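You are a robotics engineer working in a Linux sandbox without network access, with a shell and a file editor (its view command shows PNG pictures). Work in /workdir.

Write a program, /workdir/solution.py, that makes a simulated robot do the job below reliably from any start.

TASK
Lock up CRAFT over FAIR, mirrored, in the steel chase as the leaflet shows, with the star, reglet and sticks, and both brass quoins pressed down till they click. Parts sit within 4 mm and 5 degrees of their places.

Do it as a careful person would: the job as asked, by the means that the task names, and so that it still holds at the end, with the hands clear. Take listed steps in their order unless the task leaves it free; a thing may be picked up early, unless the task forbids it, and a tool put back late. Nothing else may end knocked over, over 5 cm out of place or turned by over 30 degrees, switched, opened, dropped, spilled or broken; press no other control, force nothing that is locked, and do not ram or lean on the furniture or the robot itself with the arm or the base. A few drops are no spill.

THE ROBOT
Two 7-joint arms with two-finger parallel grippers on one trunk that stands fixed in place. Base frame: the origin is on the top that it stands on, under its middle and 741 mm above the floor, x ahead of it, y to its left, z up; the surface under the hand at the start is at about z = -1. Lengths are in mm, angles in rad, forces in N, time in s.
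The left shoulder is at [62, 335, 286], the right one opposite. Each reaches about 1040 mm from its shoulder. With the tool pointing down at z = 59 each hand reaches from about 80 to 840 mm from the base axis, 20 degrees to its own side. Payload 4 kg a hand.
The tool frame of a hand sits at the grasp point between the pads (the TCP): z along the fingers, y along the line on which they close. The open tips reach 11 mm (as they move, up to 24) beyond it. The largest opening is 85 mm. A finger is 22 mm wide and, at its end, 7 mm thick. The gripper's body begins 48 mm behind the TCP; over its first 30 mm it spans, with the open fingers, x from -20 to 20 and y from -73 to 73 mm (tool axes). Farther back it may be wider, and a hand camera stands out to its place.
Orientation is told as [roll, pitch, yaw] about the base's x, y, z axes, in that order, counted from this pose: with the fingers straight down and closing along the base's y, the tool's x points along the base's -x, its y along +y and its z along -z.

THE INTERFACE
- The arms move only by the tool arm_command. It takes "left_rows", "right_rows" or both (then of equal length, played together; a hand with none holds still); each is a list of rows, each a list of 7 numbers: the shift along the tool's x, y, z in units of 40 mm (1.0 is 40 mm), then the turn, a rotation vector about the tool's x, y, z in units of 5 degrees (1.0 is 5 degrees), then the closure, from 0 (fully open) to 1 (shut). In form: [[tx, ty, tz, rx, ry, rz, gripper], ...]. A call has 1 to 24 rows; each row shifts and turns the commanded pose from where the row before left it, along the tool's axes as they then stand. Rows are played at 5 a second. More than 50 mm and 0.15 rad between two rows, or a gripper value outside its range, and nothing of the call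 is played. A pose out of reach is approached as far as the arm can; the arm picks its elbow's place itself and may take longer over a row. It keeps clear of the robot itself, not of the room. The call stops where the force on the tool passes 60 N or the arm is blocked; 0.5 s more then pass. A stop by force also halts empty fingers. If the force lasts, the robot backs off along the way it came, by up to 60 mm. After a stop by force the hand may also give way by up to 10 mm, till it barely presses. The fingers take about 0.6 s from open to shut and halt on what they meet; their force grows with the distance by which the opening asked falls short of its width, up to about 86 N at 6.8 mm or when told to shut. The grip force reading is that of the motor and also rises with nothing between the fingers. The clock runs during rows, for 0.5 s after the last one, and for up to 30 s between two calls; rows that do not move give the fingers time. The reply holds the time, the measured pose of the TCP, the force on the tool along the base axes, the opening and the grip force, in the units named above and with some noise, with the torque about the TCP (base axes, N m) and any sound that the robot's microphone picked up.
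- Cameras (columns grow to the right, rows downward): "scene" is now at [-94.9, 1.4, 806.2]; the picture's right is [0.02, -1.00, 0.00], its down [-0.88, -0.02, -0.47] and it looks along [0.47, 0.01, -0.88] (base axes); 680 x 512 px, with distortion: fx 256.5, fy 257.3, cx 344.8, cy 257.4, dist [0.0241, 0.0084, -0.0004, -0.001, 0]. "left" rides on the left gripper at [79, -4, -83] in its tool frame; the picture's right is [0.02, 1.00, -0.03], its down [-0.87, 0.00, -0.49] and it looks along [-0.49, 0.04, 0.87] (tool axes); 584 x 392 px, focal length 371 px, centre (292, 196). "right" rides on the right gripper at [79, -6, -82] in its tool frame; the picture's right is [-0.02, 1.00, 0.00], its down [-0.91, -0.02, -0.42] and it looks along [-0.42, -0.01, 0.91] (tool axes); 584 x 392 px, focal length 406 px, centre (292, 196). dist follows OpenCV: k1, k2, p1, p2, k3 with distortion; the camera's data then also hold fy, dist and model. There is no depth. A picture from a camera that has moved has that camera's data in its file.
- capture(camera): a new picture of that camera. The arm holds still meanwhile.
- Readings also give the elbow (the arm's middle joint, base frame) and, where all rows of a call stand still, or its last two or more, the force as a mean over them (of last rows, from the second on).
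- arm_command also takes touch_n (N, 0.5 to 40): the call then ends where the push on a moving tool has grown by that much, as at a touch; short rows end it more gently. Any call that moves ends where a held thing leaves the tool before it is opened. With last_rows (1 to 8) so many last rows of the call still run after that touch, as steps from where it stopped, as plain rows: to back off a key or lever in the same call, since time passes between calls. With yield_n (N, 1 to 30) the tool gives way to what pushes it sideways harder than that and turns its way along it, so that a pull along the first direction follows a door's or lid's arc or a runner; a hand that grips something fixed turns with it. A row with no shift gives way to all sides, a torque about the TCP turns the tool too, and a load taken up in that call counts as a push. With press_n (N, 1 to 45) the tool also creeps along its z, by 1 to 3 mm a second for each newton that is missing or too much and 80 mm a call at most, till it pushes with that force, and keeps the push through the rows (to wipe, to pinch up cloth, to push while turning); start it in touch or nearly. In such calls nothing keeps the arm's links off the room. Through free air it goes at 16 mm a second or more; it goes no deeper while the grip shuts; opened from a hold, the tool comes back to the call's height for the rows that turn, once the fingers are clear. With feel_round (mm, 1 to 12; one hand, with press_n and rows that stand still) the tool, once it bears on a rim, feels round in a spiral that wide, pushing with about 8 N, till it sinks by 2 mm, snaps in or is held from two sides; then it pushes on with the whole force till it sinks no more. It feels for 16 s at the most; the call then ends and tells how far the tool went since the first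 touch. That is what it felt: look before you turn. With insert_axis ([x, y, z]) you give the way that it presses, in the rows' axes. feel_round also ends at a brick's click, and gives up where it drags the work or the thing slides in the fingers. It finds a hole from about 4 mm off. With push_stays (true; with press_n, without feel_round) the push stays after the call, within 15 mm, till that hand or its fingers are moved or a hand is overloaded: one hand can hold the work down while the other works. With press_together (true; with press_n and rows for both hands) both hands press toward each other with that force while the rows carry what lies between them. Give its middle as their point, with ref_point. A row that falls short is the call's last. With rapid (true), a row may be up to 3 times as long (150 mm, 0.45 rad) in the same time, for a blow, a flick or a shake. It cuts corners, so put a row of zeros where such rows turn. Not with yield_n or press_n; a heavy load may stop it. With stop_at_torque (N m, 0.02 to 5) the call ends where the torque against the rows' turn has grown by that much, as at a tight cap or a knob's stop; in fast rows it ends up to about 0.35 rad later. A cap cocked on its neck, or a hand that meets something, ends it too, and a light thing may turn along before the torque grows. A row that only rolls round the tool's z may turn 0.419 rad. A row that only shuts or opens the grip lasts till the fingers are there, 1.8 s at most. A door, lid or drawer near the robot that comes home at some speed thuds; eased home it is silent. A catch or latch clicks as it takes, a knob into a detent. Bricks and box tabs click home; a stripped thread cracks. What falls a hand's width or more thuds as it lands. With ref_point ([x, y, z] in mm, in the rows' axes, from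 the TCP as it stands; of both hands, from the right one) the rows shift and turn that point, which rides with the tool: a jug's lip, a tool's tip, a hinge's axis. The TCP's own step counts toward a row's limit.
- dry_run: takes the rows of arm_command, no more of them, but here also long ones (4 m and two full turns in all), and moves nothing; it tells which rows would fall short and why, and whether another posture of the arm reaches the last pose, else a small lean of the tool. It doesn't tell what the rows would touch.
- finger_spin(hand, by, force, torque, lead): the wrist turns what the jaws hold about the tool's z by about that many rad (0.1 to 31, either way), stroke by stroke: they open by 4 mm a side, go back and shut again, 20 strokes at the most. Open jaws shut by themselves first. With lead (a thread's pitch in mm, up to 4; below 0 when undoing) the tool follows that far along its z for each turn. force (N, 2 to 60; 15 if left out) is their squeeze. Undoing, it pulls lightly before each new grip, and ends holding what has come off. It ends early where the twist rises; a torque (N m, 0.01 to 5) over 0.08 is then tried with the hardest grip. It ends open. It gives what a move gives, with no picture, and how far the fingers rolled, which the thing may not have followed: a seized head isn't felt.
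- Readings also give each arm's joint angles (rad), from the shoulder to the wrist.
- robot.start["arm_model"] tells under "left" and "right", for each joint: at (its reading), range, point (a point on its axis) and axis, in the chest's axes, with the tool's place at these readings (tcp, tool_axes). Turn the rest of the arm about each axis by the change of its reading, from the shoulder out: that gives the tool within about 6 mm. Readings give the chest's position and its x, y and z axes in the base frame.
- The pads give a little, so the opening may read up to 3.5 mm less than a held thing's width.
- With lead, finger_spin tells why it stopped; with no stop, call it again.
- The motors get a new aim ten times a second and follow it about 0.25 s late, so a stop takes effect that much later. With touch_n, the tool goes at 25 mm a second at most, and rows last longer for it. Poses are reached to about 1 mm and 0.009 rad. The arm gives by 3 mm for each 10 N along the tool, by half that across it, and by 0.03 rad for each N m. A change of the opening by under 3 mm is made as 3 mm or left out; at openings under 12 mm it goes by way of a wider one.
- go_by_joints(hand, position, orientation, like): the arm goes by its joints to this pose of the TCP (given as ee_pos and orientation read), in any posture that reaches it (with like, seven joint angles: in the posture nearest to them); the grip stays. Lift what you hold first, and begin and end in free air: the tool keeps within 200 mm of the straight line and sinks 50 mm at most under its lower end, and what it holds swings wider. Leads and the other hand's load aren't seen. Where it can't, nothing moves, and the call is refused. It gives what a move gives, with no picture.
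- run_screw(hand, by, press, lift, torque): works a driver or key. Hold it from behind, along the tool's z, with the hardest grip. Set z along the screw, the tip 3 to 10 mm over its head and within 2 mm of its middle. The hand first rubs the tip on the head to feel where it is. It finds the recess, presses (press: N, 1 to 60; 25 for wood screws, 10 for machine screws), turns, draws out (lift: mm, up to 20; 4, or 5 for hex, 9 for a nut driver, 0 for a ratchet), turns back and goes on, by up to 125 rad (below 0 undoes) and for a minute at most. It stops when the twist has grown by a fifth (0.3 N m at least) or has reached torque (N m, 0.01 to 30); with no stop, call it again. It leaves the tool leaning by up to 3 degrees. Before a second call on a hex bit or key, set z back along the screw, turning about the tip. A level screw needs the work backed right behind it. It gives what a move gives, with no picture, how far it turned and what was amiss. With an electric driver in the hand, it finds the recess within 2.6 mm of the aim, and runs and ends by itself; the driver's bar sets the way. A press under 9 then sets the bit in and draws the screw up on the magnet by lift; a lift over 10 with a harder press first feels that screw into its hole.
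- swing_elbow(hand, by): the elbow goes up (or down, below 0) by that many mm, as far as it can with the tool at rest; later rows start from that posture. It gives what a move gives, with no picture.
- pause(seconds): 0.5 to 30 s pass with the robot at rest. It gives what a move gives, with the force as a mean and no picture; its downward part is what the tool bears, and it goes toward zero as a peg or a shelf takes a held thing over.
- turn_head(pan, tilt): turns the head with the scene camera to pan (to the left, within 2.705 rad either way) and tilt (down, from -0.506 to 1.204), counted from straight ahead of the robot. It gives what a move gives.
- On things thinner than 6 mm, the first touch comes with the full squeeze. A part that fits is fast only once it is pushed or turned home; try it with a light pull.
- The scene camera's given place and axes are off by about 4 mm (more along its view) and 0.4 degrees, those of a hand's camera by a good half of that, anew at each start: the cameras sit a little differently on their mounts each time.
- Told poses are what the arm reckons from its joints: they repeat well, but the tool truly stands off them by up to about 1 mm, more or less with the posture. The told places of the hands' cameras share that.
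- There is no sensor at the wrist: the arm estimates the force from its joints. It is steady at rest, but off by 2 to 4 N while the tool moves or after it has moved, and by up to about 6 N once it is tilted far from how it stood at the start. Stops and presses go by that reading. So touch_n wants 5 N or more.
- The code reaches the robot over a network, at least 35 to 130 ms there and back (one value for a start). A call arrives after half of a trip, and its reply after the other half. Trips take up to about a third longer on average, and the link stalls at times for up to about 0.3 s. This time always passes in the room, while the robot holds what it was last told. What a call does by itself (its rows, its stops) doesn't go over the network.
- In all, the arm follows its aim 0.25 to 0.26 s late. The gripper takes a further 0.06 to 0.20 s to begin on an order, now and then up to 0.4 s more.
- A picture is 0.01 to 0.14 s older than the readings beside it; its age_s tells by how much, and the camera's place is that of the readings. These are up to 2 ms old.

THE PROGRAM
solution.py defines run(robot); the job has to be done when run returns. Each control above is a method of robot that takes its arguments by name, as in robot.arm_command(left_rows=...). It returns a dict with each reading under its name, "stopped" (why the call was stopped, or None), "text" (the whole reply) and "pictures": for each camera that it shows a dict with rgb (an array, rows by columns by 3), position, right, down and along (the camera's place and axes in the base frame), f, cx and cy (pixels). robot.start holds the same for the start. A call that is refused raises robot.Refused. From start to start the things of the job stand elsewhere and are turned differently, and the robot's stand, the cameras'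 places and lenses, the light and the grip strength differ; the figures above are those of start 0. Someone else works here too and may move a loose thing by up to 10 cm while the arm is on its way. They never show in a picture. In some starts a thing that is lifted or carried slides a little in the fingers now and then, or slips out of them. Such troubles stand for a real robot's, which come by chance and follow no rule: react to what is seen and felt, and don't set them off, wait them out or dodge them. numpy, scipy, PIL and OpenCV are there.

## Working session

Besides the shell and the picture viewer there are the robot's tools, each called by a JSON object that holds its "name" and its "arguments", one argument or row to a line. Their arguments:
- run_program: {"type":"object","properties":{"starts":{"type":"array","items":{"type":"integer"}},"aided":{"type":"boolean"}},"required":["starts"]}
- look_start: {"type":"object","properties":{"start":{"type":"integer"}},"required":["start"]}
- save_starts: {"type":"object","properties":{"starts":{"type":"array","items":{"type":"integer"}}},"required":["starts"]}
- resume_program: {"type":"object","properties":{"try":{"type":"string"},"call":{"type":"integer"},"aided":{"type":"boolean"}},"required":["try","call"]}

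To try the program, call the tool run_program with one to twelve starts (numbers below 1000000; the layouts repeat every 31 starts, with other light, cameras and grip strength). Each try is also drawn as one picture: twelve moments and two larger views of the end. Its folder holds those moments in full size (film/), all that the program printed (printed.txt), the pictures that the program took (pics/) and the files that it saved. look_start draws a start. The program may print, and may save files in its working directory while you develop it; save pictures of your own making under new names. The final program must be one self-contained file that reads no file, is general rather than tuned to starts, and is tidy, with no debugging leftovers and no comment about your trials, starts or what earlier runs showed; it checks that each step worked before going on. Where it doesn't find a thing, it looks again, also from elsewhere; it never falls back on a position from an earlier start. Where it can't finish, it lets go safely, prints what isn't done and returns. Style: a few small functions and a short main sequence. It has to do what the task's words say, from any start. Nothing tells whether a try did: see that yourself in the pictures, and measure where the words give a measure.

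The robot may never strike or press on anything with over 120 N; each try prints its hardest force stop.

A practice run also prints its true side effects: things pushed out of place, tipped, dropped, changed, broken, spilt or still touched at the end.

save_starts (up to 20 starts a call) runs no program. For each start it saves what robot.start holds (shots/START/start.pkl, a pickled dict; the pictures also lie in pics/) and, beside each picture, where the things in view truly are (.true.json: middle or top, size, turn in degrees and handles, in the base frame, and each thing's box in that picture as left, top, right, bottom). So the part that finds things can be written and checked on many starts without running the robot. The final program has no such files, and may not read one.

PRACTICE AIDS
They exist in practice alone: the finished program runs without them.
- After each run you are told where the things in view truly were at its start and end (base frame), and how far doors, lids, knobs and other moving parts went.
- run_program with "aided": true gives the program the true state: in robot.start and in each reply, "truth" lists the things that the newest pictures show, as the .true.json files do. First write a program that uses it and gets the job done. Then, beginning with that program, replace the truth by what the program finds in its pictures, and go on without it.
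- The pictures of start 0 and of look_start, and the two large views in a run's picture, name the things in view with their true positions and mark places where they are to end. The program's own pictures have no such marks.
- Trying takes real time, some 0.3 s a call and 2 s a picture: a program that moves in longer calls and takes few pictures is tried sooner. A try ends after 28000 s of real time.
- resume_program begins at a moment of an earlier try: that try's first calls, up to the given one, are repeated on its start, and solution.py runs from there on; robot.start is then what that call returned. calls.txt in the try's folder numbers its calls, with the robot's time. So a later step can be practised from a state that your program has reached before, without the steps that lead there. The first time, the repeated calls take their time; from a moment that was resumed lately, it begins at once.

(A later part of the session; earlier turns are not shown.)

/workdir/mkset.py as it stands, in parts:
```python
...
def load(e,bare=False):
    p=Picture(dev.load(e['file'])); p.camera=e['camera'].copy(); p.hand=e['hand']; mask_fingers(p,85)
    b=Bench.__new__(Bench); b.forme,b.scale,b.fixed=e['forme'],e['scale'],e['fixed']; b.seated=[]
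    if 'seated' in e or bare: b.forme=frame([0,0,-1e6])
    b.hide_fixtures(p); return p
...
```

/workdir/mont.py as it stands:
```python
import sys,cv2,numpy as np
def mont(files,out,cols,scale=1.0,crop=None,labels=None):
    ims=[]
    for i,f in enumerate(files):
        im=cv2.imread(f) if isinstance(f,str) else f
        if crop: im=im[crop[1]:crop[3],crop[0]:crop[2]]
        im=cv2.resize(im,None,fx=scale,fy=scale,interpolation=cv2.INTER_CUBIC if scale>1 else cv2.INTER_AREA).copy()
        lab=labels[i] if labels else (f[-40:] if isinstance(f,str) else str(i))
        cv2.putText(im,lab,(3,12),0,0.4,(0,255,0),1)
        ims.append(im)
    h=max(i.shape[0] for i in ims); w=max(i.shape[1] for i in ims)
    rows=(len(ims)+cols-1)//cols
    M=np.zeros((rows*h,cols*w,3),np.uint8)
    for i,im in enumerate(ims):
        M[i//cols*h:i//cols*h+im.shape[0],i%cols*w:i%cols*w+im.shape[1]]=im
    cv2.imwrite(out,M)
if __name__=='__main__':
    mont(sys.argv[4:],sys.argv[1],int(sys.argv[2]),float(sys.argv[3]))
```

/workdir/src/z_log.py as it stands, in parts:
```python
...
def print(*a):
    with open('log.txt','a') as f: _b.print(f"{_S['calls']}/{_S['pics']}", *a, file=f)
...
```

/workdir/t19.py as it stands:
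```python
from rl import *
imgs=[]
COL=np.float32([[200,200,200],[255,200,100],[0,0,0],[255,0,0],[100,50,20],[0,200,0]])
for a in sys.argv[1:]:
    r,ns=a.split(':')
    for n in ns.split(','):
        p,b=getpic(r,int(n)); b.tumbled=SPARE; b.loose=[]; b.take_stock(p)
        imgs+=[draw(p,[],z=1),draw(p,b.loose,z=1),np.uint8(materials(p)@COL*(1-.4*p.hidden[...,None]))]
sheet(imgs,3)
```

```bash
cd /workdir && grep -n -A32 "reglet 0" runs/017_start36/log.txt | cut -c1-210 | head -50; echo; grep -A40 " T 0" runs/017_start221/log.txt | cut -c1-210
```

```text
85:195/35 reglet 0 309.7
86-198/35    STRAIGHTEN left [-1.74  0.47 -1.58  1.66  0.47  1.5  -0.55]
87-199/35    posture left [-0.716, 0.066, -0.056, 1.491, 0.005, 1.583, -0.005] [330.0, 540.1, 400.3]
88-201/35   plan [('right', [252.0, 323.0, 33.0, 270.0, 0.0, 0.0], 8.8, [318.0, 42.0, 77.0, 274.0, 0.0, 0.0])]
89-203/35    posture right [0.998, 0.571, 0.377, 1.36, -0.283, 1.108, 0.438] [454.8, 77.1, 232.7]
90-205/36    saw [('reglet', [251, 323, 90, 0, 0], 246, True, 0)]
91-206/36   plan [('right', [251.0, 323.0, 33.0, 270.0, 0.0, 0.0], 8.8, [318.0, 42.0, 77.0, 274.0, 0.0, 0.0])]
92-210/36    gap 8.8 8.8 33.3 [0.  1.7 0.6] [-0.36 -0.27 -0.2 ]
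93-214/37    ! ['stopped in row 12 (right hand): the held thing left the tool; the commanded pose is now the measured one']
94-214/37 TROUBLE the reglet has left the fingers
95-222/39    posture right [0.4, 0.11, 1.059, 1.742, -0.099, 1.33, 0.145] [358.1, -507.7, 323.6]
96-223/39 reglet 1 356.2
97-223/39   search [159. 137.   0.]
98-225/39    posture left [0.066, -0.028, -1.141, 1.967, 0.302, 1.309, -1.997] [221.6, 131.2, 295.7]
99-227/40    saw []
100-227/40   search [ 249. -163.    0.]
101-230/41    saw []
102-230/41   search [399. 257.   0.]
103-233/42    saw []
104-233/42   search [ 429. -283.    0.]
105-235/42    STRAIGHTEN left [-1.6   0.82 -1.93  1.66  0.77  1.77 -0.95]
106-236/42    posture left [-0.735, 0.068, -0.073, 1.491, 0.002, 1.585, 0.0] [330.2, 539.6, 400.7]
107-239/42    posture right [0.752, -0.068, 0.604, 1.963, -0.007, 1.031, 0.206] [397.2, -274.3, 299.3]
108-240/43    saw [('short stick', [284, -296, 112, 0, 0], 100, True, 24)]
109-240/43   search [159. 437.   0.]
110-242/43    posture right [0.347, 0.112, 1.143, 1.712, -0.105, 1.384, 0.147] [329.8, -539.8, 334.6]
111-245/44    saw []
112-245/44   search [489.  77.   0.]
113-249/45    saw []
114-249/45   search [   9. -133.    0.]
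115-252/46    saw []
116-252/46   search [549. 467.   0.]
117-256/47    saw []

160/34 T 0 376.6
162/34    posture left [0.143, 0.084, 0.888, 1.716, -0.063, 1.37, 0.091] [329.6, 539.9, 333.2]
163/34   plan [('left', [166.0, -152.0, 35.0, 228.0, 0.0, 0.0], 47.0, [583.0, -105.0, 77.0, 174.0, 0.0, 0.0])]
167/35    saw [('A', [84, -168, 118, 0, 0], 198, True, 166), ('T', [158, -154, 226, 0, 0], 153, True, 100)]
168/35   plan [('left', [158.0, -154.0, 35.0, 225.0, 0.0, 0.0], 47.0, [583.0, -105.0, 77.0, 174.0, 0.0, 0.0])]
172/35    gap 40.3 47.0 19.5 [-4.1  0.8  2. ] [-0.85 -0.1   0.22]
173/35 TROUBLE the T is not between the fingers
177/35 T 1 407.0
178/35   plan [('left', [158.0, -154.0, 35.0, 225.0, 0.0, 0.0], 47.0, [583.0, -105.0, 77.0, 174.0, 0.0, 0.0])]
182/36    saw [('T', [157, -152, 222, 0, 0], 144, True, 106)]
183/36   plan [('left', [157.0, -152.0, 35.0, 222.0, 0.0, 0.0], 47.0, [583.0, -105.0, 77.0, 174.0, 0.0, 0.0])]
187/36    gap 38.4 47.0 0.1 [-3.7 -1.6  1.5] [-0.47  0.44 -0.08]
188/36 TROUBLE the T is not between the fingers
192/36 T 2 432.9
193/36   plan [('left', [157.0, -152.0, 35.0, 222.0, 0.0, 0.0], 47.0, [583.0, -105.0, 77.0, 174.0, 0.0, 0.0])]
197/37    saw [('T', [224, -177, 226, 0, 0], 171, True, 95)]
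198/37   plan [('left', [224.0, -177.0, 35.0, 225.0, 0.0, 0.0], 47.0, [583.0, -105.0, 77.0, 174.0, 0.0, 0.0])]
201/37    posture left [0.845, 1.15, -1.091, 1.051, 0.817, 1.555, 2.374] [227.4, -203.5, 114.4]
202/38    saw [('S', [280, -121, 325, 0, 0], 331, True, 248), ('T', [225, -177, 222, 0, 0], 145, True, 99)]
203/38   plan [('left', [225.0, -177.0, 35.0, 42.0, 0.0, 0.0], 47.0, [583.0, -105.0, 77.0, -6.0, 0.0, 0.0])]
205/38    posture left [0.876, 0.894, -0.689, 1.485, 0.635, 0.993, 0.663] [225.1, -177.3, 74.9]
207/38    gap 40.7 47.0 19.2 [-2.   1.1 -0.8] [-0.13  0.06 -0.18]
208/38 TROUBLE the T is not between the fingers
212/38 T 3 471.1
213/38   plan [('left', [225.0, -177.0, 35.0, 42.0, 0.0, 0.0], 47.0, [583.0, -105.0, 77.0, -6.0, 0.0, 0.0])]
217/39    saw [('T', [225, -177, 221, 0, 0], 152, True, 103)]
218/39   plan [('left', [225.0, -177.0, 35.0, 41.0, 0.0, 0.0], 47.0, [583.0, -105.0, 77.0, -6.0, 0.0, 0.0])]
222/39    gap 40.7 47.0 19.1 [-4.4 -0.9 -1.7] [-0.65  0.55  1.12]
223/39 TROUBLE the T is not between the fingers
227/39 T 4 496.9
228/39   plan [('left', [225.0, -177.0, 35.0, 221.0, 0.0, 0.0], 47.0, [583.0, -105.0, 77.0, 174.0, 0.0, 0.0])]
232/40    saw [('T', [225, -174, 224, 0, 0], 132, True, 123)]
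233/40   plan [('left', [225.0, -174.0, 35.0, 224.0, 0.0, 0.0], 47.0, [583.0, -105.0, 77.0, 174.0, 0.0, 0.0])]
237/40    gap 40.3 47.0 19.1 [-3.8 -0.1  0.2] [-0.2   0.35  0.32]
238/40 TROUBLE the T is not between the fingers
242/40 T 5 522.2
243/40   plan [('left', [225.0, -174.0, 35.0, 224.0, 0.0, 0.0], 47.0, [583.0, -105.0, 77.0, 174.0, 0.0, 0.0])]
247/41    saw [('T', [223, -175, 220, 0, 0], 143, True, 97)]
248/41   plan [('left', [223.0, -175.0, 35.0, 40.0, 0.0, 0.0], 47.0, [583.0, -105.0, 77.0, -6.0, 0.0, 0.0])]
253/41    gap 41.0 47.0 20.2 [-3.3  0.1  2.7] [-0.86 -0.43  1.32]
254/41 TROUBLE the T is not between the fingers
```

```bash
cd /workdir && grep -E "fixtures|calibrated" runs/017_start*/log.txt | cut -c1-250; python3 -c "
import pickle; L=pickle.load(open('tmp/layouts.pkl','rb')); print([(s,round(L[s]['k'],3)) for s in (4,5,7,10)])"; grep -v posture runs/017_start227/log.txt | grep -A28 "short quoin 0" | cut -c1-200;  grep -v posture runs/017_start227/log.txt | grep -A26 "long quoin 0" | cut -c1-200; tail -3 runs/017_start227/log.txt;  tail -1 runs/017_start224/log.txt
```

```text
runs/017_start221/log.txt:9/0 fixtures [507.   -50.    -4.   174.25   1.  ] 0.8016151590537784 472.165527563669 -242.53649600319014 172.5 0.9337500000000002 0.5981322447434074
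runs/017_start221/log.txt:34/6 calibrated left [0.   0.   6.28] [502.   -53.     0.   173.75   1.02] [ 583.95 -115.15  174.2     1.     -0.23    2.88    0.8    -0.31   -0.04    0.29] 1.004 0.83125
runs/017_start221/log.txt:61/12 calibrated right [0.  0.  6.5] [512.8  -54.95   0.   174.45   1.06] [ 605.05 -136.    174.39    1.17    0.86    0.19  -17.13   -0.18   -0.07    0.08] 1.175 0.6566666666666666
runs/017_start224/log.txt:9/0 fixtures [225.5   50.    -4.    94.75   0.96] 0.8112267132546397 436.77875552452986 67.3897235775629 273.25 0.8868750000000001 0.505079562054463
runs/017_start224/log.txt:33/6 calibrated left [0.   0.   4.92] [224.    37.     0.   -85.75   0.93] [270.8  125.73 -85.81   0.97  -1.34  -1.71  -7.54  -0.03   0.16   0.27] 0.974 0.8907103825136612
runs/017_start224/log.txt:62/12 calibrated right [0.   0.   4.67] [224.75  43.15   0.   -85.81   0.96] [271.16 126.62 -85.8    0.98   1.39  -3.71   0.08   0.27  -0.31   0.36] 0.979 0.946949602122016
runs/017_start227/log.txt:9/0 fixtures [329.    44.    -4.    88.25   0.95] 0.8280898898813477 540.0221525231718 41.18835430686794 267.5 0.8906249999999999 0.5576224203028486
runs/017_start227/log.txt:33/6 calibrated left [0.   0.   5.39] [328.5   35.5    0.   -92.     0.94] [389.33 118.01 -91.55   0.98   1.28   1.35  -5.7   -0.35  -0.46  -0.08] 0.978 0.9593679458239278
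runs/017_start227/log.txt:61/12 calibrated right [0.   0.   5.29] [333.17  36.9    0.   -91.3    0.96] [389.5  118.3  -91.59   0.98   0.75   0.08   1.41   0.24  -0.15   0.11] 0.976 0.9646739130434783
runs/017_start36/log.txt:9/0 fixtures [331.    35.5   -4.    93.75   1.07] 0.7829961142564447 523.5503738801067 42.23465713833006 274.25 0.99375 0.5486474323125833
runs/017_start36/log.txt:33/6 calibrated left [0.   0.   6.08] [330.    39.     0.   -86.25   1.08] [384.89 133.76 -86.04   1.09   1.14   0.46   1.41  -0.13   0.05  -0.06] 1.094 0.8550295857988166
runs/017_start36/log.txt:61/12 calibrated right [0.   0.   5.66] [332.38  42.25   0.   -86.29   1.1 ] [385.14 133.94 -86.18   1.1    0.7    0.89   1.27  -0.03   0.04   0.33] 1.098 0.8694516971279374
[(4, np.float64(1.009)), (5, np.float64(1.102)), (7, np.float64(0.983)), (10, np.float64(0.983))]
421/74 short quoin 0 623.1
422/74   plan [('left', [337.0, 335.0, 25.0, 166.0, 0.0, 0.0], 46.2, [392.0, 218.0, 26.0, 150.0, 0.0, 0.0])]
425/75    saw [('short quoin', [338, 334, 255, 90, 0], 125, True, 94)]
426/75   plan [('left', [338.0, 334.0, 25.0, 165.0, 0.0, 0.0], 46.2, [392.0, 218.0, 26.0, 150.0, 0.0, 0.0])]
430/75    gap 46.5 46.2 53.1 [ 0.2 -1.1  2.1] [ 0.15 -0.04  0.41]
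440/76   plan [('right', [381.0, 224.0, 23.0, 330.0, 0.0, -30.0], 46.2, [380.0, 210.0, 21.0, 210.0, -0.0, 60.0])]
444/77    saw [('short quoin', [392, 218, 240, 90, 0], 119, True, 82)]
445/77   plan [('right', [380.0, 225.0, 26.0, 330.0, 0.0, -30.0], 46.2, [402.0, 201.0, 21.0, 300.0, -0.0, 60.0])]
449/77    gap 46.5 46.2 52.5 [ 1.9 -1.4 -1.8] [-0.46  0.82  0.13]
457/78   plan [('right', [392.0, 218.0, 32.0, 210.0, 0.0, 0.0], 14.6, [347.0, -42.0, 76.0, 178.0, 0.0, 0.0])]
460/79    saw [('short quoin', [393, 218, 30, 0, 0], 98, True, 71)]
461/79   plan [('right', [393.0, 218.0, 32.0, 210.0, 0.0, 0.0], 14.6, [347.0, -42.0, 76.0, 178.0, 0.0, 0.0])]
465/79    gap 14.7 14.6 60.2 [ 0.6 -0.5  1.4] [-0.88 -0.07  0.48]
470/81    held [ 0.8   0.55 -1.5 ] 1.0 64
470/81    chase [-0.55  0.06  0.18] 0.75
471/81    down True -0.0 [ 0.36  1.61 -2.6 ]
472/81    slide True [ 2.4   4.36 -2.4 ] [-0.09  1.26  0.65]
473/81    slide True [ 2.13  3.15 -0.9 ] [-0.02  0.31  0.22]
477/81    touch 1.3 [ 0.2 -1.5  0.8] 0
478/81    press 1.0 [-2.3 -4.1 19.7] 0
479/81    ! ['heard: snap']
479/81    press -0.0 [-3.7 -5.6 32.9] 1
483/82    chase [ 0.75 -0.3  -0.42] 0.86
483/82    CHECK short quoin [-0.33 -0.53  0.5 ] 99
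483/82 long quoin 0 723.7
486/82    STRAIGHTEN right [ 0.54  0.21  1.45  1.72 -0.21  1.4   0.29]
490/82   plan [('left', [345.0, 511.0, 29.0, 202.0, 0.0, -15.0], 20.5, [336.0, -129.0, 85.0, -0.0, -45.0, -15.0]), ('right', [389.0, -158.0, 84.0, 180.0, -45.0, -15.0], 14.6, [389.0, -142.0, 30.0, 180
493/83    saw [('long quoin', [322, 499, 202, 90, 0], 186, True, 135)]
497/83   plan [('left', [346.0, 512.0, 29.0, 202.0, 0.0, -15.0], 20.5, [366.0, -129.0, 85.0, -0.0, -45.0, -15.0]), ('right', [419.0, -158.0, 84.0, 180.0, -45.0, -15.0], 14.6, [419.0, -142.0, 30.0, 180
483/82 long quoin 0 723.7
486/82    STRAIGHTEN right [ 0.54  0.21  1.45  1.72 -0.21  1.4   0.29]
490/82   plan [('left', [345.0, 511.0, 29.0, 202.0, 0.0, -15.0], 20.5, [336.0, -129.0, 85.0, -0.0, -45.0, -15.0]), ('right', [389.0, -158.0, 84.0, 180.0, -45.0, -15.0], 14.6, [389.0, -142.0, 30.0, 180
493/83    saw [('long quoin', [322, 499, 202, 90, 0], 186, True, 135)]
497/83   plan [('left', [346.0, 512.0, 29.0, 202.0, 0.0, -15.0], 20.5, [366.0, -129.0, 85.0, -0.0, -45.0, -15.0]), ('right', [419.0, -158.0, 84.0, 180.0, -45.0, -15.0], 14.6, [419.0, -142.0, 30.0, 180
501/83    gap 20.7 20.5 53.3 [ 1.3 -1.6  1.2] [-0.09  0.46  0.27]
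510/84    gap 14.7 14.6 51.0 [-0.6  0.3  1.6] [ 0.17 -0.98  0.05]
523/85   plan [('right', [392.0, -142.0, 32.0, 180.0, 0.0, 0.0], 14.6, [280.0, 46.0, 76.0, 268.0, 0.0, 0.0])]
526/86    saw [('long quoin', [390, -144, 180, 90, 0], 142, False, 140)]
526/86   search [ 372. -192.    0.]
529/87    saw [('long quoin', [391, -143, 0, 0, 0], 147, False, 147)]
529/87   search [ 642. -282.    0.]
532/88    saw []
532/88   search [  72. -132.    0.]
536/89    saw [('long quoin', [389, -144, -1, 0, 0], 91, False, 91)]
536/89   search [402. 198.   0.]
539/89    STRAIGHTEN right [ 0.4   0.12  1.2   1.71 -0.11  1.38  0.16]
544/90    saw []
544/90   search [ 222. -492.    0.]
549/91    saw []
549/91   search [102. 108.   0.]
553/92    saw [('long quoin', [389, -144, 0, 0, 0], 103, False, 102)]
553/92   search [ 882. -222.    0.]
557/93    saw [('reglet', [735, -249, 88, 0, 0], 60, False, 0)]
557/93   search [ 432. -552.    0.]
560/94    saw []
560/94   search [882.  78.   0.]
1212/223    chase [-0.16 -0.06 -0.18] 0.88
1212/223    CHECK long quoin [0.33 0.49 0.  ] 172
1215/223 END 2126 371
593/92 END 991 110
```

```bash
cd /workdir && python3 rl.py 4 .8 017_start221:1,2,3,4,5,6 017_start224:92 017_start36:38
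```

```text
(no output)
```

View /tmp/m.png

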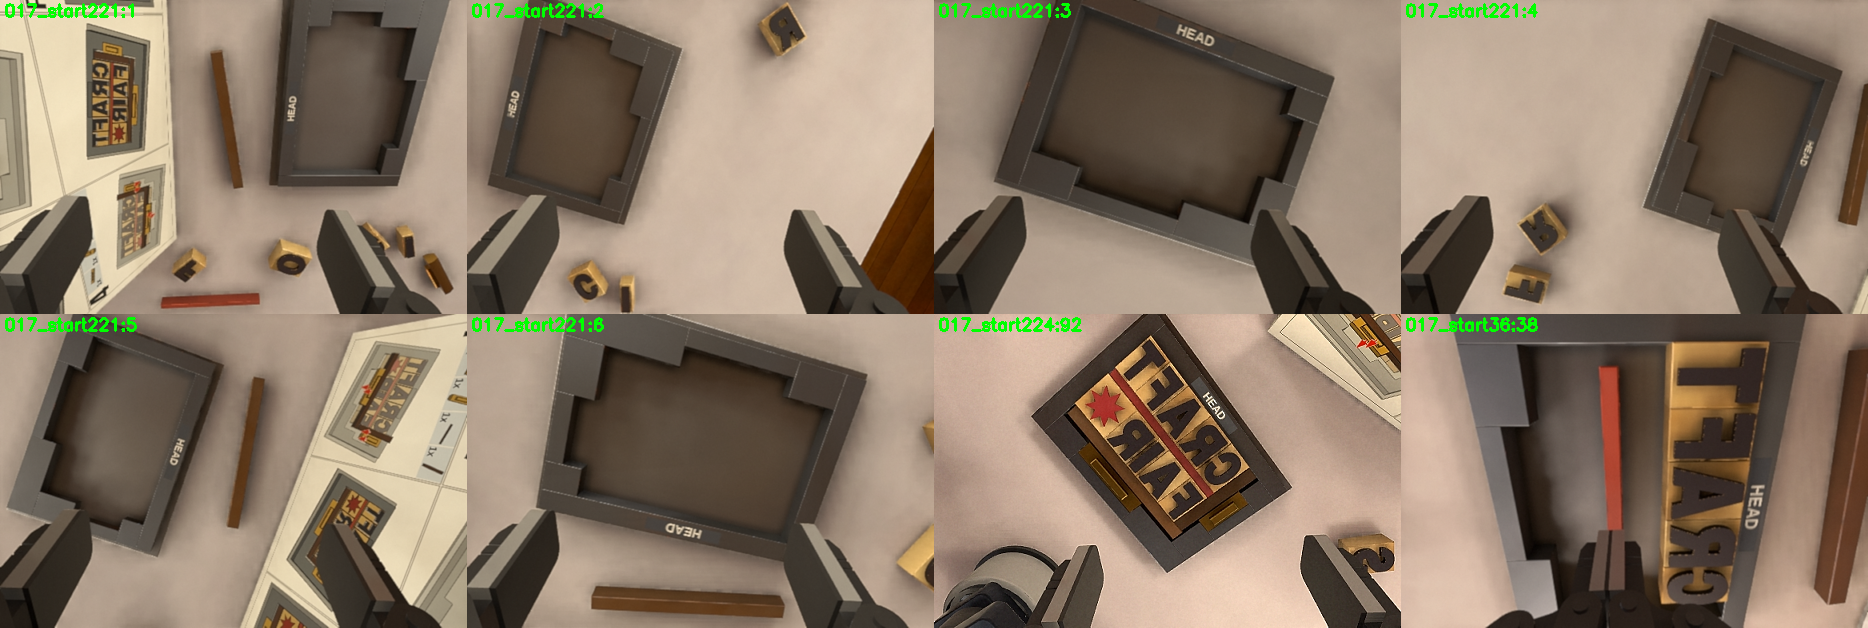

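```bash
cd /workdir && python3 t19.py 017_start227:86,87,92,48; grep -v posture runs/017_start227/log.txt | grep -B6 -A14 "left the tool" | cut -c1-200
```

```text
   saw [('O', [448, -239, 241, 0, 90], 212, False, 48), ('long quoin', [390, -144, 180, 90, 0], 142, False, 140)]
   saw [('S', [449, -240, 242, 0, 90], 166, True, 38), ('long quoin', [391, -143, 0, 0, 0], 147, False, 147)]
   saw [('long quoin', [389, -144, 0, 0, 0], 103, False, 102)]
   saw [('R', [245, -330, 217, 0, 0], 307, False, 213), ('short stick', [336, -395, 38, 0, 0], 134, False, 134)]
240/45    CHECK star [ 0.48 -0.34  0.  ] 267
240/45 R 0 364.1
244/45   plan [('left', [247.0, -330.0, 33.0, 37.0, 0.0, 0.0], 39.0, [317.0, 58.0, 76.0, 88.0, 0.0, 0.0])]
248/46    saw [('R', [246, -329, 218, 0, 0], 306, True, 205)]
249/46   plan [('left', [246.0, -329.0, 33.0, 38.0, 0.0, 0.0], 39.0, [317.0, 58.0, 76.0, 88.0, 0.0, 0.0])]
253/46    gap 39.3 39.0 64.4 [ 0.2 -0.5  0.5] [ 0.1  -0.13  0.95]
255/47    ! ['stopped in row 4 (left hand): the held thing left the tool; the commanded pose is now the measured one']
255/47 TROUBLE the R has left the fingers
264/49 R 1 405.0
264/49   search [ 282. -342.    0.]
267/50    saw [('R', [245, -330, 218, 0, 0], 271, True, 218)]
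270/50   plan [('left', [245.0, -330.0, 33.0, 38.0, 0.0, 0.0], 39.0, [317.0, 58.0, 76.0, 88.0, 0.0, 0.0])]
274/51    saw [('R', [244, -330, 217, 0, 0], 304, True, 205)]
275/51   plan [('left', [244.0, -330.0, 33.0, 37.0, 0.0, 0.0], 39.0, [317.0, 58.0, 76.0, 88.0, 0.0, 0.0])]
279/51    gap 39.3 39.0 64.9 [ 0.  -0.8  0.7] [ 0.18  0.79 -0.25]
284/53    held [-0.   0.   0.5] 1.015 240
284/53    chase [-0.56  0.37  0.17] 0.39
285/53    down True -0.5 [ 0.64 -1.38  1.2 ]
286/53    slide True [ 0.81 -3.58  0.5 ] [-0.41 -1.57 -0.63]
287/53    slide True [ 3.73 -4.19  0.  ] [ 1.08 -1.53 -0.83]
292/54    chase [ 0.   -0.06  0.1 ] 0.84
```

View /tmp/m.png

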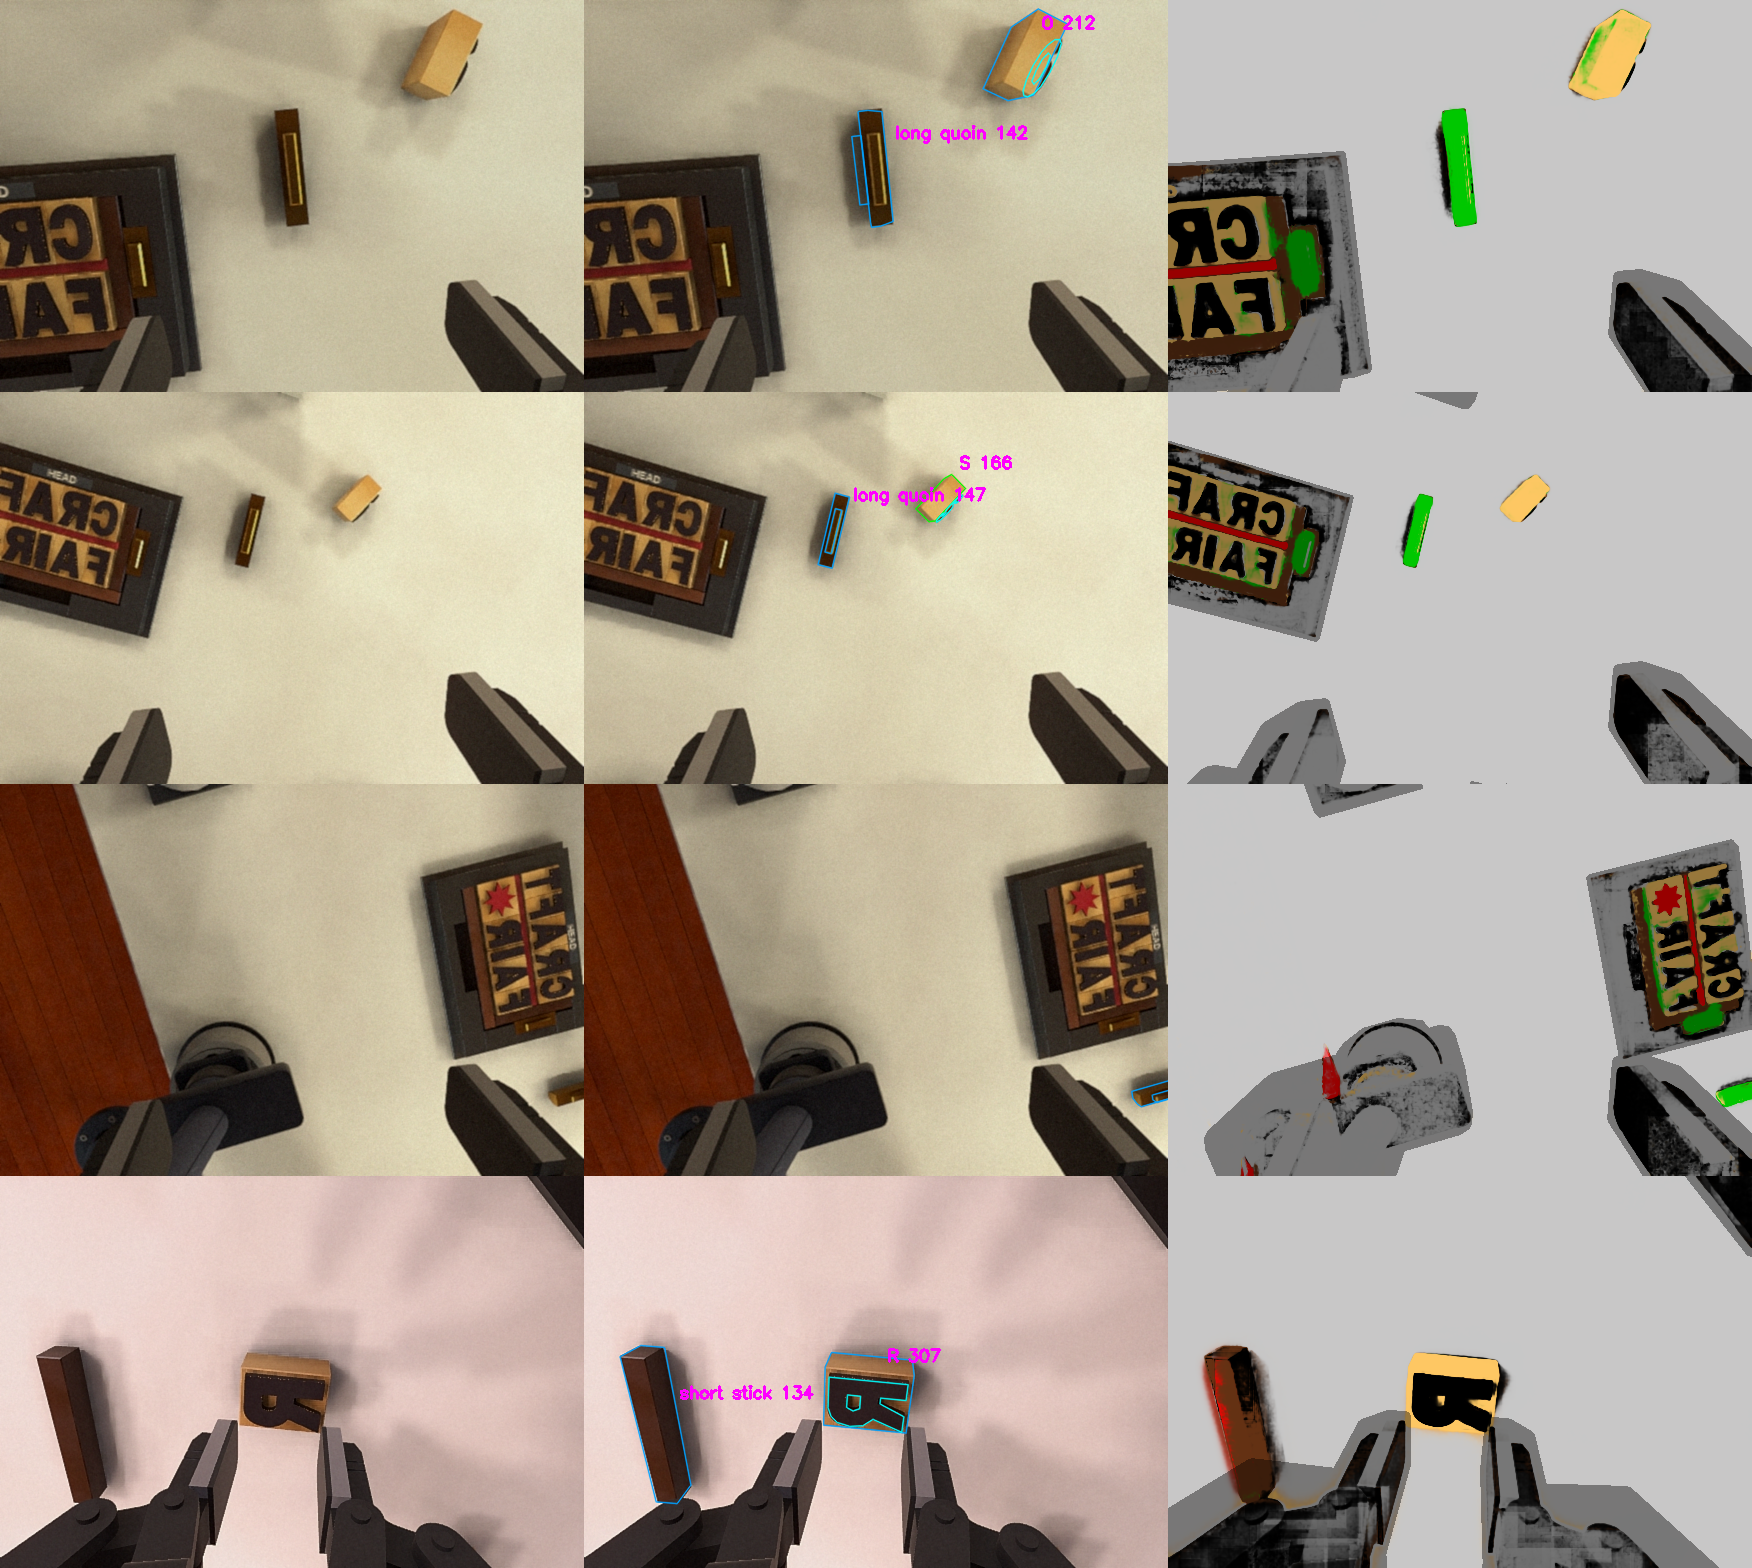

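```bash
cd /workdir && ls && wc -l src/* && cat src/a_head.py src/b_picture.py src/c_edges.py
```

```text
ba.py
ba2.py
bm.py
build.sh
bv.py
dev.py
ed.py
exp_base.py
explore_base.py
lay.py
mkset.py
mont.py
off.py
pics
pix.py
rl.py
runs
shots
solution.py
src
start0
t1.py
t10.py
t11.py
t12.py
t13.py
t14.py
t15.py
t16.py
t17.py
t18.py
t19.py
t2.py
t3.py
t4.py
t5.py
t6.py
t7.py
t8.py
t9.py
t_scene.py
tab.py
tmp
tr.py
vis.py
  103 src/a_head.py
   98 src/b_picture.py
   56 src/c_edges.py
   88 src/d_parts.py
   24 src/d_q_net.py
  162 src/d_see.py
  140 src/e_hand.py
   83 src/f_plan.py
  201 src/g_bench.py
  184 src/h_grip.py
  235 src/i_job.py
   31 src/z_log.py
 1405 total
"""Locks up CRAFT over FAIR, mirrored, in the steel chase.

Lengths are in mm and angles in degrees. A pose is [x, y, z, yaw, roll, pitch], a frame is its
4 x 4 matrix. The forme's frame lies on the table under the inner corner at the head and left
of the chase, with x along the lines of type and y toward the head. Sizes of the chase and the
parts are nominal and go with one scale, which is measured.
"""
import itertools
import re
from contextlib import suppress
from dataclasses import dataclass, replace
from functools import lru_cache

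import cv2
import numpy as np
from scipy.ndimage import map_coordinates
from scipy.optimize import least_squares
from scipy.spatial.transform import Rotation
from scipy.special import softmax

FLOOR, WALL = 4, 19
WELL = [(0, 0), (159.6, 0), (159.6, -20.8), (172.8, -20.8), (172.8, -68.8), (159.6, -68.8),
        (159.6, -104), (110.8, -104), (110.8, -117.2), (34.4, -117.2), (34.4, -104), (0, -104)]
RIM = [(-15, 15), (184, 15), (184, -128.4), (-15, -128.4)]
FLANGE = [(-22.7, 22.7), (191.7, 22.7), (191.7, -136.1), (-22.7, -136.1)]
MIDDLE = np.array([84.5, -56.7, 0])

# The leaflet's sheet, and its drawings, titles and border as (x, y, width, height, darkness).
SHEET, SHEET_SLOPE = (447, 320), 60
PRINT = [(-145, 200, 112, 72, .55), (-2, 200, 112, 72, .3), (141, 200, 112, 72, .35),
         (-145, 59, 112, 72, .35), (-2, 73, 112, 72, .7), (141, 66, 130, 96, .7),
         (-98, 301, 228, 20, .45), (140, 136, 134, 14, .45),
         (0, 160, *SHEET, -.3), (0, 335, 500, 30, .5)]

SHOULDER = {"left": np.array([60., 330, 286]), "right": np.array([60., -330, 286])}
UPPER_ARM, FOREARM, WRIST = 421, 314, 310
# How far the fingers reach down a part, open beyond its width and shut below it.
BITE, GAPE, SQUEEZE = 7.5, 12, 9
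HOVER = 52
DOWN = np.diag([-1., 1, -1, 1])


class Trouble(Exception):
    """A step did not work; it may work after a fresh look."""


# ---------------------------------------------------------------- geometry

def frame(pose):
    """The frames of one or more poses; missing angles are zero."""
    pose = np.asarray(pose, float)
    pose = np.concatenate([pose, np.zeros(pose.shape[:-1] + (6 - pose.shape[-1],))], -1)
    out = np.tile(np.eye(4), pose.shape[:-1] + (1, 1))
    out[..., :3, :3] = Rotation.from_euler("ZXY", pose[..., 3:], degrees=True).as_matrix()
    out[..., :3, 3] = pose[..., :3]
    return out


def pose_of(at):
    angles = Rotation.from_matrix(at[..., :3, :3]).as_euler("ZXY", degrees=True)
    return np.concatenate([at[..., :3, 3], angles], -1)


def carry(at, points):
    """Points given in one or more frames, told in the outer frame."""
    points = np.asarray(points, float)
    origin = at[..., None, :3, 3] if points.ndim > 1 else at[..., :3, 3]
    return points @ np.swapaxes(at[..., :3, :3], -1, -2) + origin


def raised(pose, by):
    return pose + np.array([0, 0, by, 0, 0, 0])


def length(vectors):
    return np.linalg.norm(vectors, axis=-1)


def heading(vectors):
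    return np.degrees(np.arctan2(vectors[..., 1], vectors[..., 0]))


def wrap(angle, period=360):
    return (angle + period / 2) % period - period / 2


def grid(*axes):
    return np.stack(np.meshgrid(*axes, indexing="ij"), -1).reshape(-1, len(axes)).astype(float)


def climb(score, best, steps, halvings=4):
    """Pattern search from a guess; score rates many rows at once."""
    moves = grid(*[(0, -step, step) if step else (0,) for step in steps])
    for _ in range(60):
        values = score(best + moves)
        best = best + moves[values.argmax()]
        if values.argmax() == 0:
            if not halvings:
                break
            moves, halvings = moves / 2, halvings - 1
    return best, values.max()


# ---------------------------------------------------------------- pictures

class Picture:
    """An undistorted picture with its camera's frame; hidden marks what the fingers cover."""

    def __init__(self, data):
        self.lens = np.array([[data["f"], 0, data["cx"]],
                              [0, data.get("fy", data["f"]), data["cy"]], [0, 0, 1]], float)
        self.rgb = np.asarray(data["rgb"], np.float32)
        if "dist" in data:
            self.rgb = cv2.undistort(self.rgb, self.lens, np.array(data["dist"], float))
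        self.camera = np.eye(4)
        self.camera[:3] = np.transpose([data[k] for k in ("right", "down", "along", "position")])
        self.grey = np.log(self.rgb.mean(2) + 20)
        self.hidden = np.zeros(self.grey.shape, np.uint8)

    def project(self, points, camera=None):
        camera = self.camera if camera is None else camera
        local = (points - camera[:3, 3]) @ camera[:3, :3] @ self.lens.T
        return local[..., :2] / np.maximum(local[..., 2:], 1)

    def ground(self, pixels, z):
        """Where the rays through the pixels meet the height z."""
        rays = np.insert(pixels, 2, 1, -1) @ np.linalg.inv(self.lens).T @ self.camera[:3, :3].T
        return self.camera[:3, 3] + rays * (z - self.camera[2, 3]) / np.minimum(rays[..., 2:], -.01)

    def per_mm(self):
        return self.lens[0, 0] / self.camera[2, 3]

    def shows(self, points):
        return sample(1 - self.hidden, self.project(points), 0) > 0

    def paint(self, image, points, value=1, border=1):
        """Fills the outline of the points in an image of this picture's size."""
        depth = (points - self.camera[:3, 3]) @ self.camera[:3, 2:3] - 30
        ahead = depth[:, 0] > 0
        share = depth[ahead] / (depth[ahead] - depth[~ahead, None])
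        points = np.vstack([points[ahead], *(points[ahead] + share * (points[~ahead, None] - points[ahead]))])
        if len(points):
            hull = cv2.convexHull(np.int32(self.project(points).round()))
            cv2.fillConvexPoly(image, hull, value)
            cv2.polylines(image, [hull], True, value, border)


def sample(image, pixels, order=1):
    return map_coordinates(image, [pixels[..., 1], pixels[..., 0]], order=order)


def blurred(image, sigma):
    return cv2.GaussianBlur(image, (0, 0), sigma)


def filtered(image, operation, span):
    return cv2.morphologyEx(image, operation, np.ones((int(span) | 1,) * 2))


def ramp(values, low, high):
    return np.clip((values - low) / (high - low), 0, 1)


# ---------------------------------------------------------------- seeing the chase and the leaflet

def match_pattern(picture, grey, points, darkness, guesses):
    """The [x, y, z, yaw, scale] at which a pattern of light and dark fits best, and how well."""
    grey, pattern = blurred(grey, 1.2), (darkness.mean() - darkness) / darkness.std()

    def score(rows):
        pixels = picture.project(carry(frame(rows[:, :4]), points * rows[:, 4, None, None]))
        seen = sample(grey, np.clip(pixels, 0, np.array(grey.shape[::-1]) - 1))
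        return (seen * pattern).mean(1) / (seen.std(1) + .05)

    return max((climb(score, guess, (8, 8, 0, 4, .03))
                for guess in guesses[np.argsort(-score(guesses))[:8]]), key=lambda found: found[1])


def spot_chase(picture, guesses):
    """The chase as a dark oblong on the light table; the guesses are for its middle."""
    for spacing in (14, 3.5):
        points = grid(np.arange(-126, 127, spacing), np.arange(-98, 99, spacing), [FLOOR])
        dark = (np.abs(points[:, :2]) < (109, 81)).all(1).astype(float)
        guesses, score = match_pattern(picture, picture.grey, points, dark, np.atleast_2d(guesses))
    return guesses, score


def spot_leaflet(picture, chase):
    """The middle of the leaflet's lower edge; it faces one of the long sides of the chase."""
    flat = grid(np.arange(-246, 247, 12), np.arange(4, 341, 12), [0])
    dark = sum(shade * ramp(np.array([w, h]) / 2 - np.abs(flat[:, :2] - (x, y)), -6, 6).prod(1)
               for x, y, w, h, shade in PRINT)
    guesses = [[*carry(frame([*chase[:3], yaw]), [x, y, 0]), yaw + turn, .93]
               for yaw in (chase[3], chase[3] + 180)
               for x, y, turn in grid(range(-140, 141, 20), range(110, 291, 20), range(-24, 25, 8))]
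    detail = picture.grey - blurred(picture.grey, 8)
    evened = .3 * detail / (np.sqrt(blurred(detail ** 2, 8)) + .05)
    return match_pattern(picture, evened, carry(frame([0, 0, 0, 0, SHEET_SLOPE]), flat), dark,
                         np.array(guesses))


def find_edges(picture, camera, edges, reach):
    """For short edges in space: which are seen, a pixel on each as seen, and their normals."""
    along = np.linspace(.15, .85, 9)[:, None]
    pixels = picture.project(edges[:, :1] + along * (edges[:, 1:] - edges[:, :1]), camera)
    normals = (pixels[:, -1] - pixels[:, 0])[:, ::-1] * (-1, 1)
    normals /= length(normals)[:, None] + 1e-9
    offsets = np.arange(-reach - 1, reach + 1.01, .125)
    across = pixels[:, :, None] + offsets[:, None] * normals[:, None, None]
    profile = sample(blurred(picture.rgb.mean(2), .7), across).mean(1)
    contrast = np.abs(profile[:, 16:] - profile[:, :-16]) / (profile.mean(1, keepdims=True) + 20)
    seen = (contrast.max(1) > .06) & sample(1 - picture.hidden, across, 0).all((1, 2))
    found = pixels[:, 4] + offsets[contrast.argmax(1) + 8, None] * normals
    return seen, found[seen], normals[seen]


def chase_edges(eye):
    """Pieces of those edges of the chase that stand out alone as seen from the eye."""
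    edges = []
    for outline, z, usable in ((WELL, WALL, lambda slant: not 0 < slant < .25),
                               (WELL, FLOOR, lambda slant: slant > .45),
                               (RIM, WALL, lambda slant: slant > .55 or slant < -.25),
                               (FLANGE, FLOOR, lambda slant: 0 < slant < .4)):
        corners = np.c_[outline, np.full(len(outline), z)]
        for a, b in zip(corners, np.roll(corners, -1, 0)):
            inward = np.cross(b - a, [0, 0, 1]) / length(b - a)
            if usable((eye - a) @ inward / (eye[2] - z)):
                points = np.linspace(a, b, int(length(b - a) / 13) + 1)
                edges += zip(points[:-1], points[1:])
    return np.array(edges)


def fit_chase(pictures, guess, spread, reaches):
    """Fits the forme's [x, y, yaw, scale] and the six errors of the camera's mount to the edges
    in the pictures. Gives these and the share of the edges that agree."""
    def in_view(values, picture, edges):
        at = frame([values[0], values[1], 0, values[2]])
        return picture.camera @ frame(values[4:]), carry(at, edges * values[3])

    def errors(change):
        misses = []
        for picture, model, (seen, pixels, normals) in zip(pictures, models, found):
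            camera, middles = in_view(guess + change * spread, picture, model[seen].mean(1))
            misses.append(((picture.project(middles, camera) - pixels) * normals).sum(1))
        return np.concatenate(misses)

    to_forme = np.linalg.inv(frame([guess[0], guess[1], 0, guess[2]]))
    models = [chase_edges(carry(to_forme, p.camera[:3, 3]) / guess[3]) for p in pictures]
    change = np.zeros(len(guess))
    for reach in reaches:
        found = [find_edges(p, *in_view(guess + change * spread, p, model), reach)
                 for p, model in zip(pictures, models)]
        change = least_squares(lambda c: np.r_[errors(c), np.tile(c / 10, 50)], change,
                               loss="cauchy", f_scale=reach / 5).x
    return guess + change * spread, np.sum(np.abs(errors(change)) < 1) / (len(errors(change)) + 5)
```

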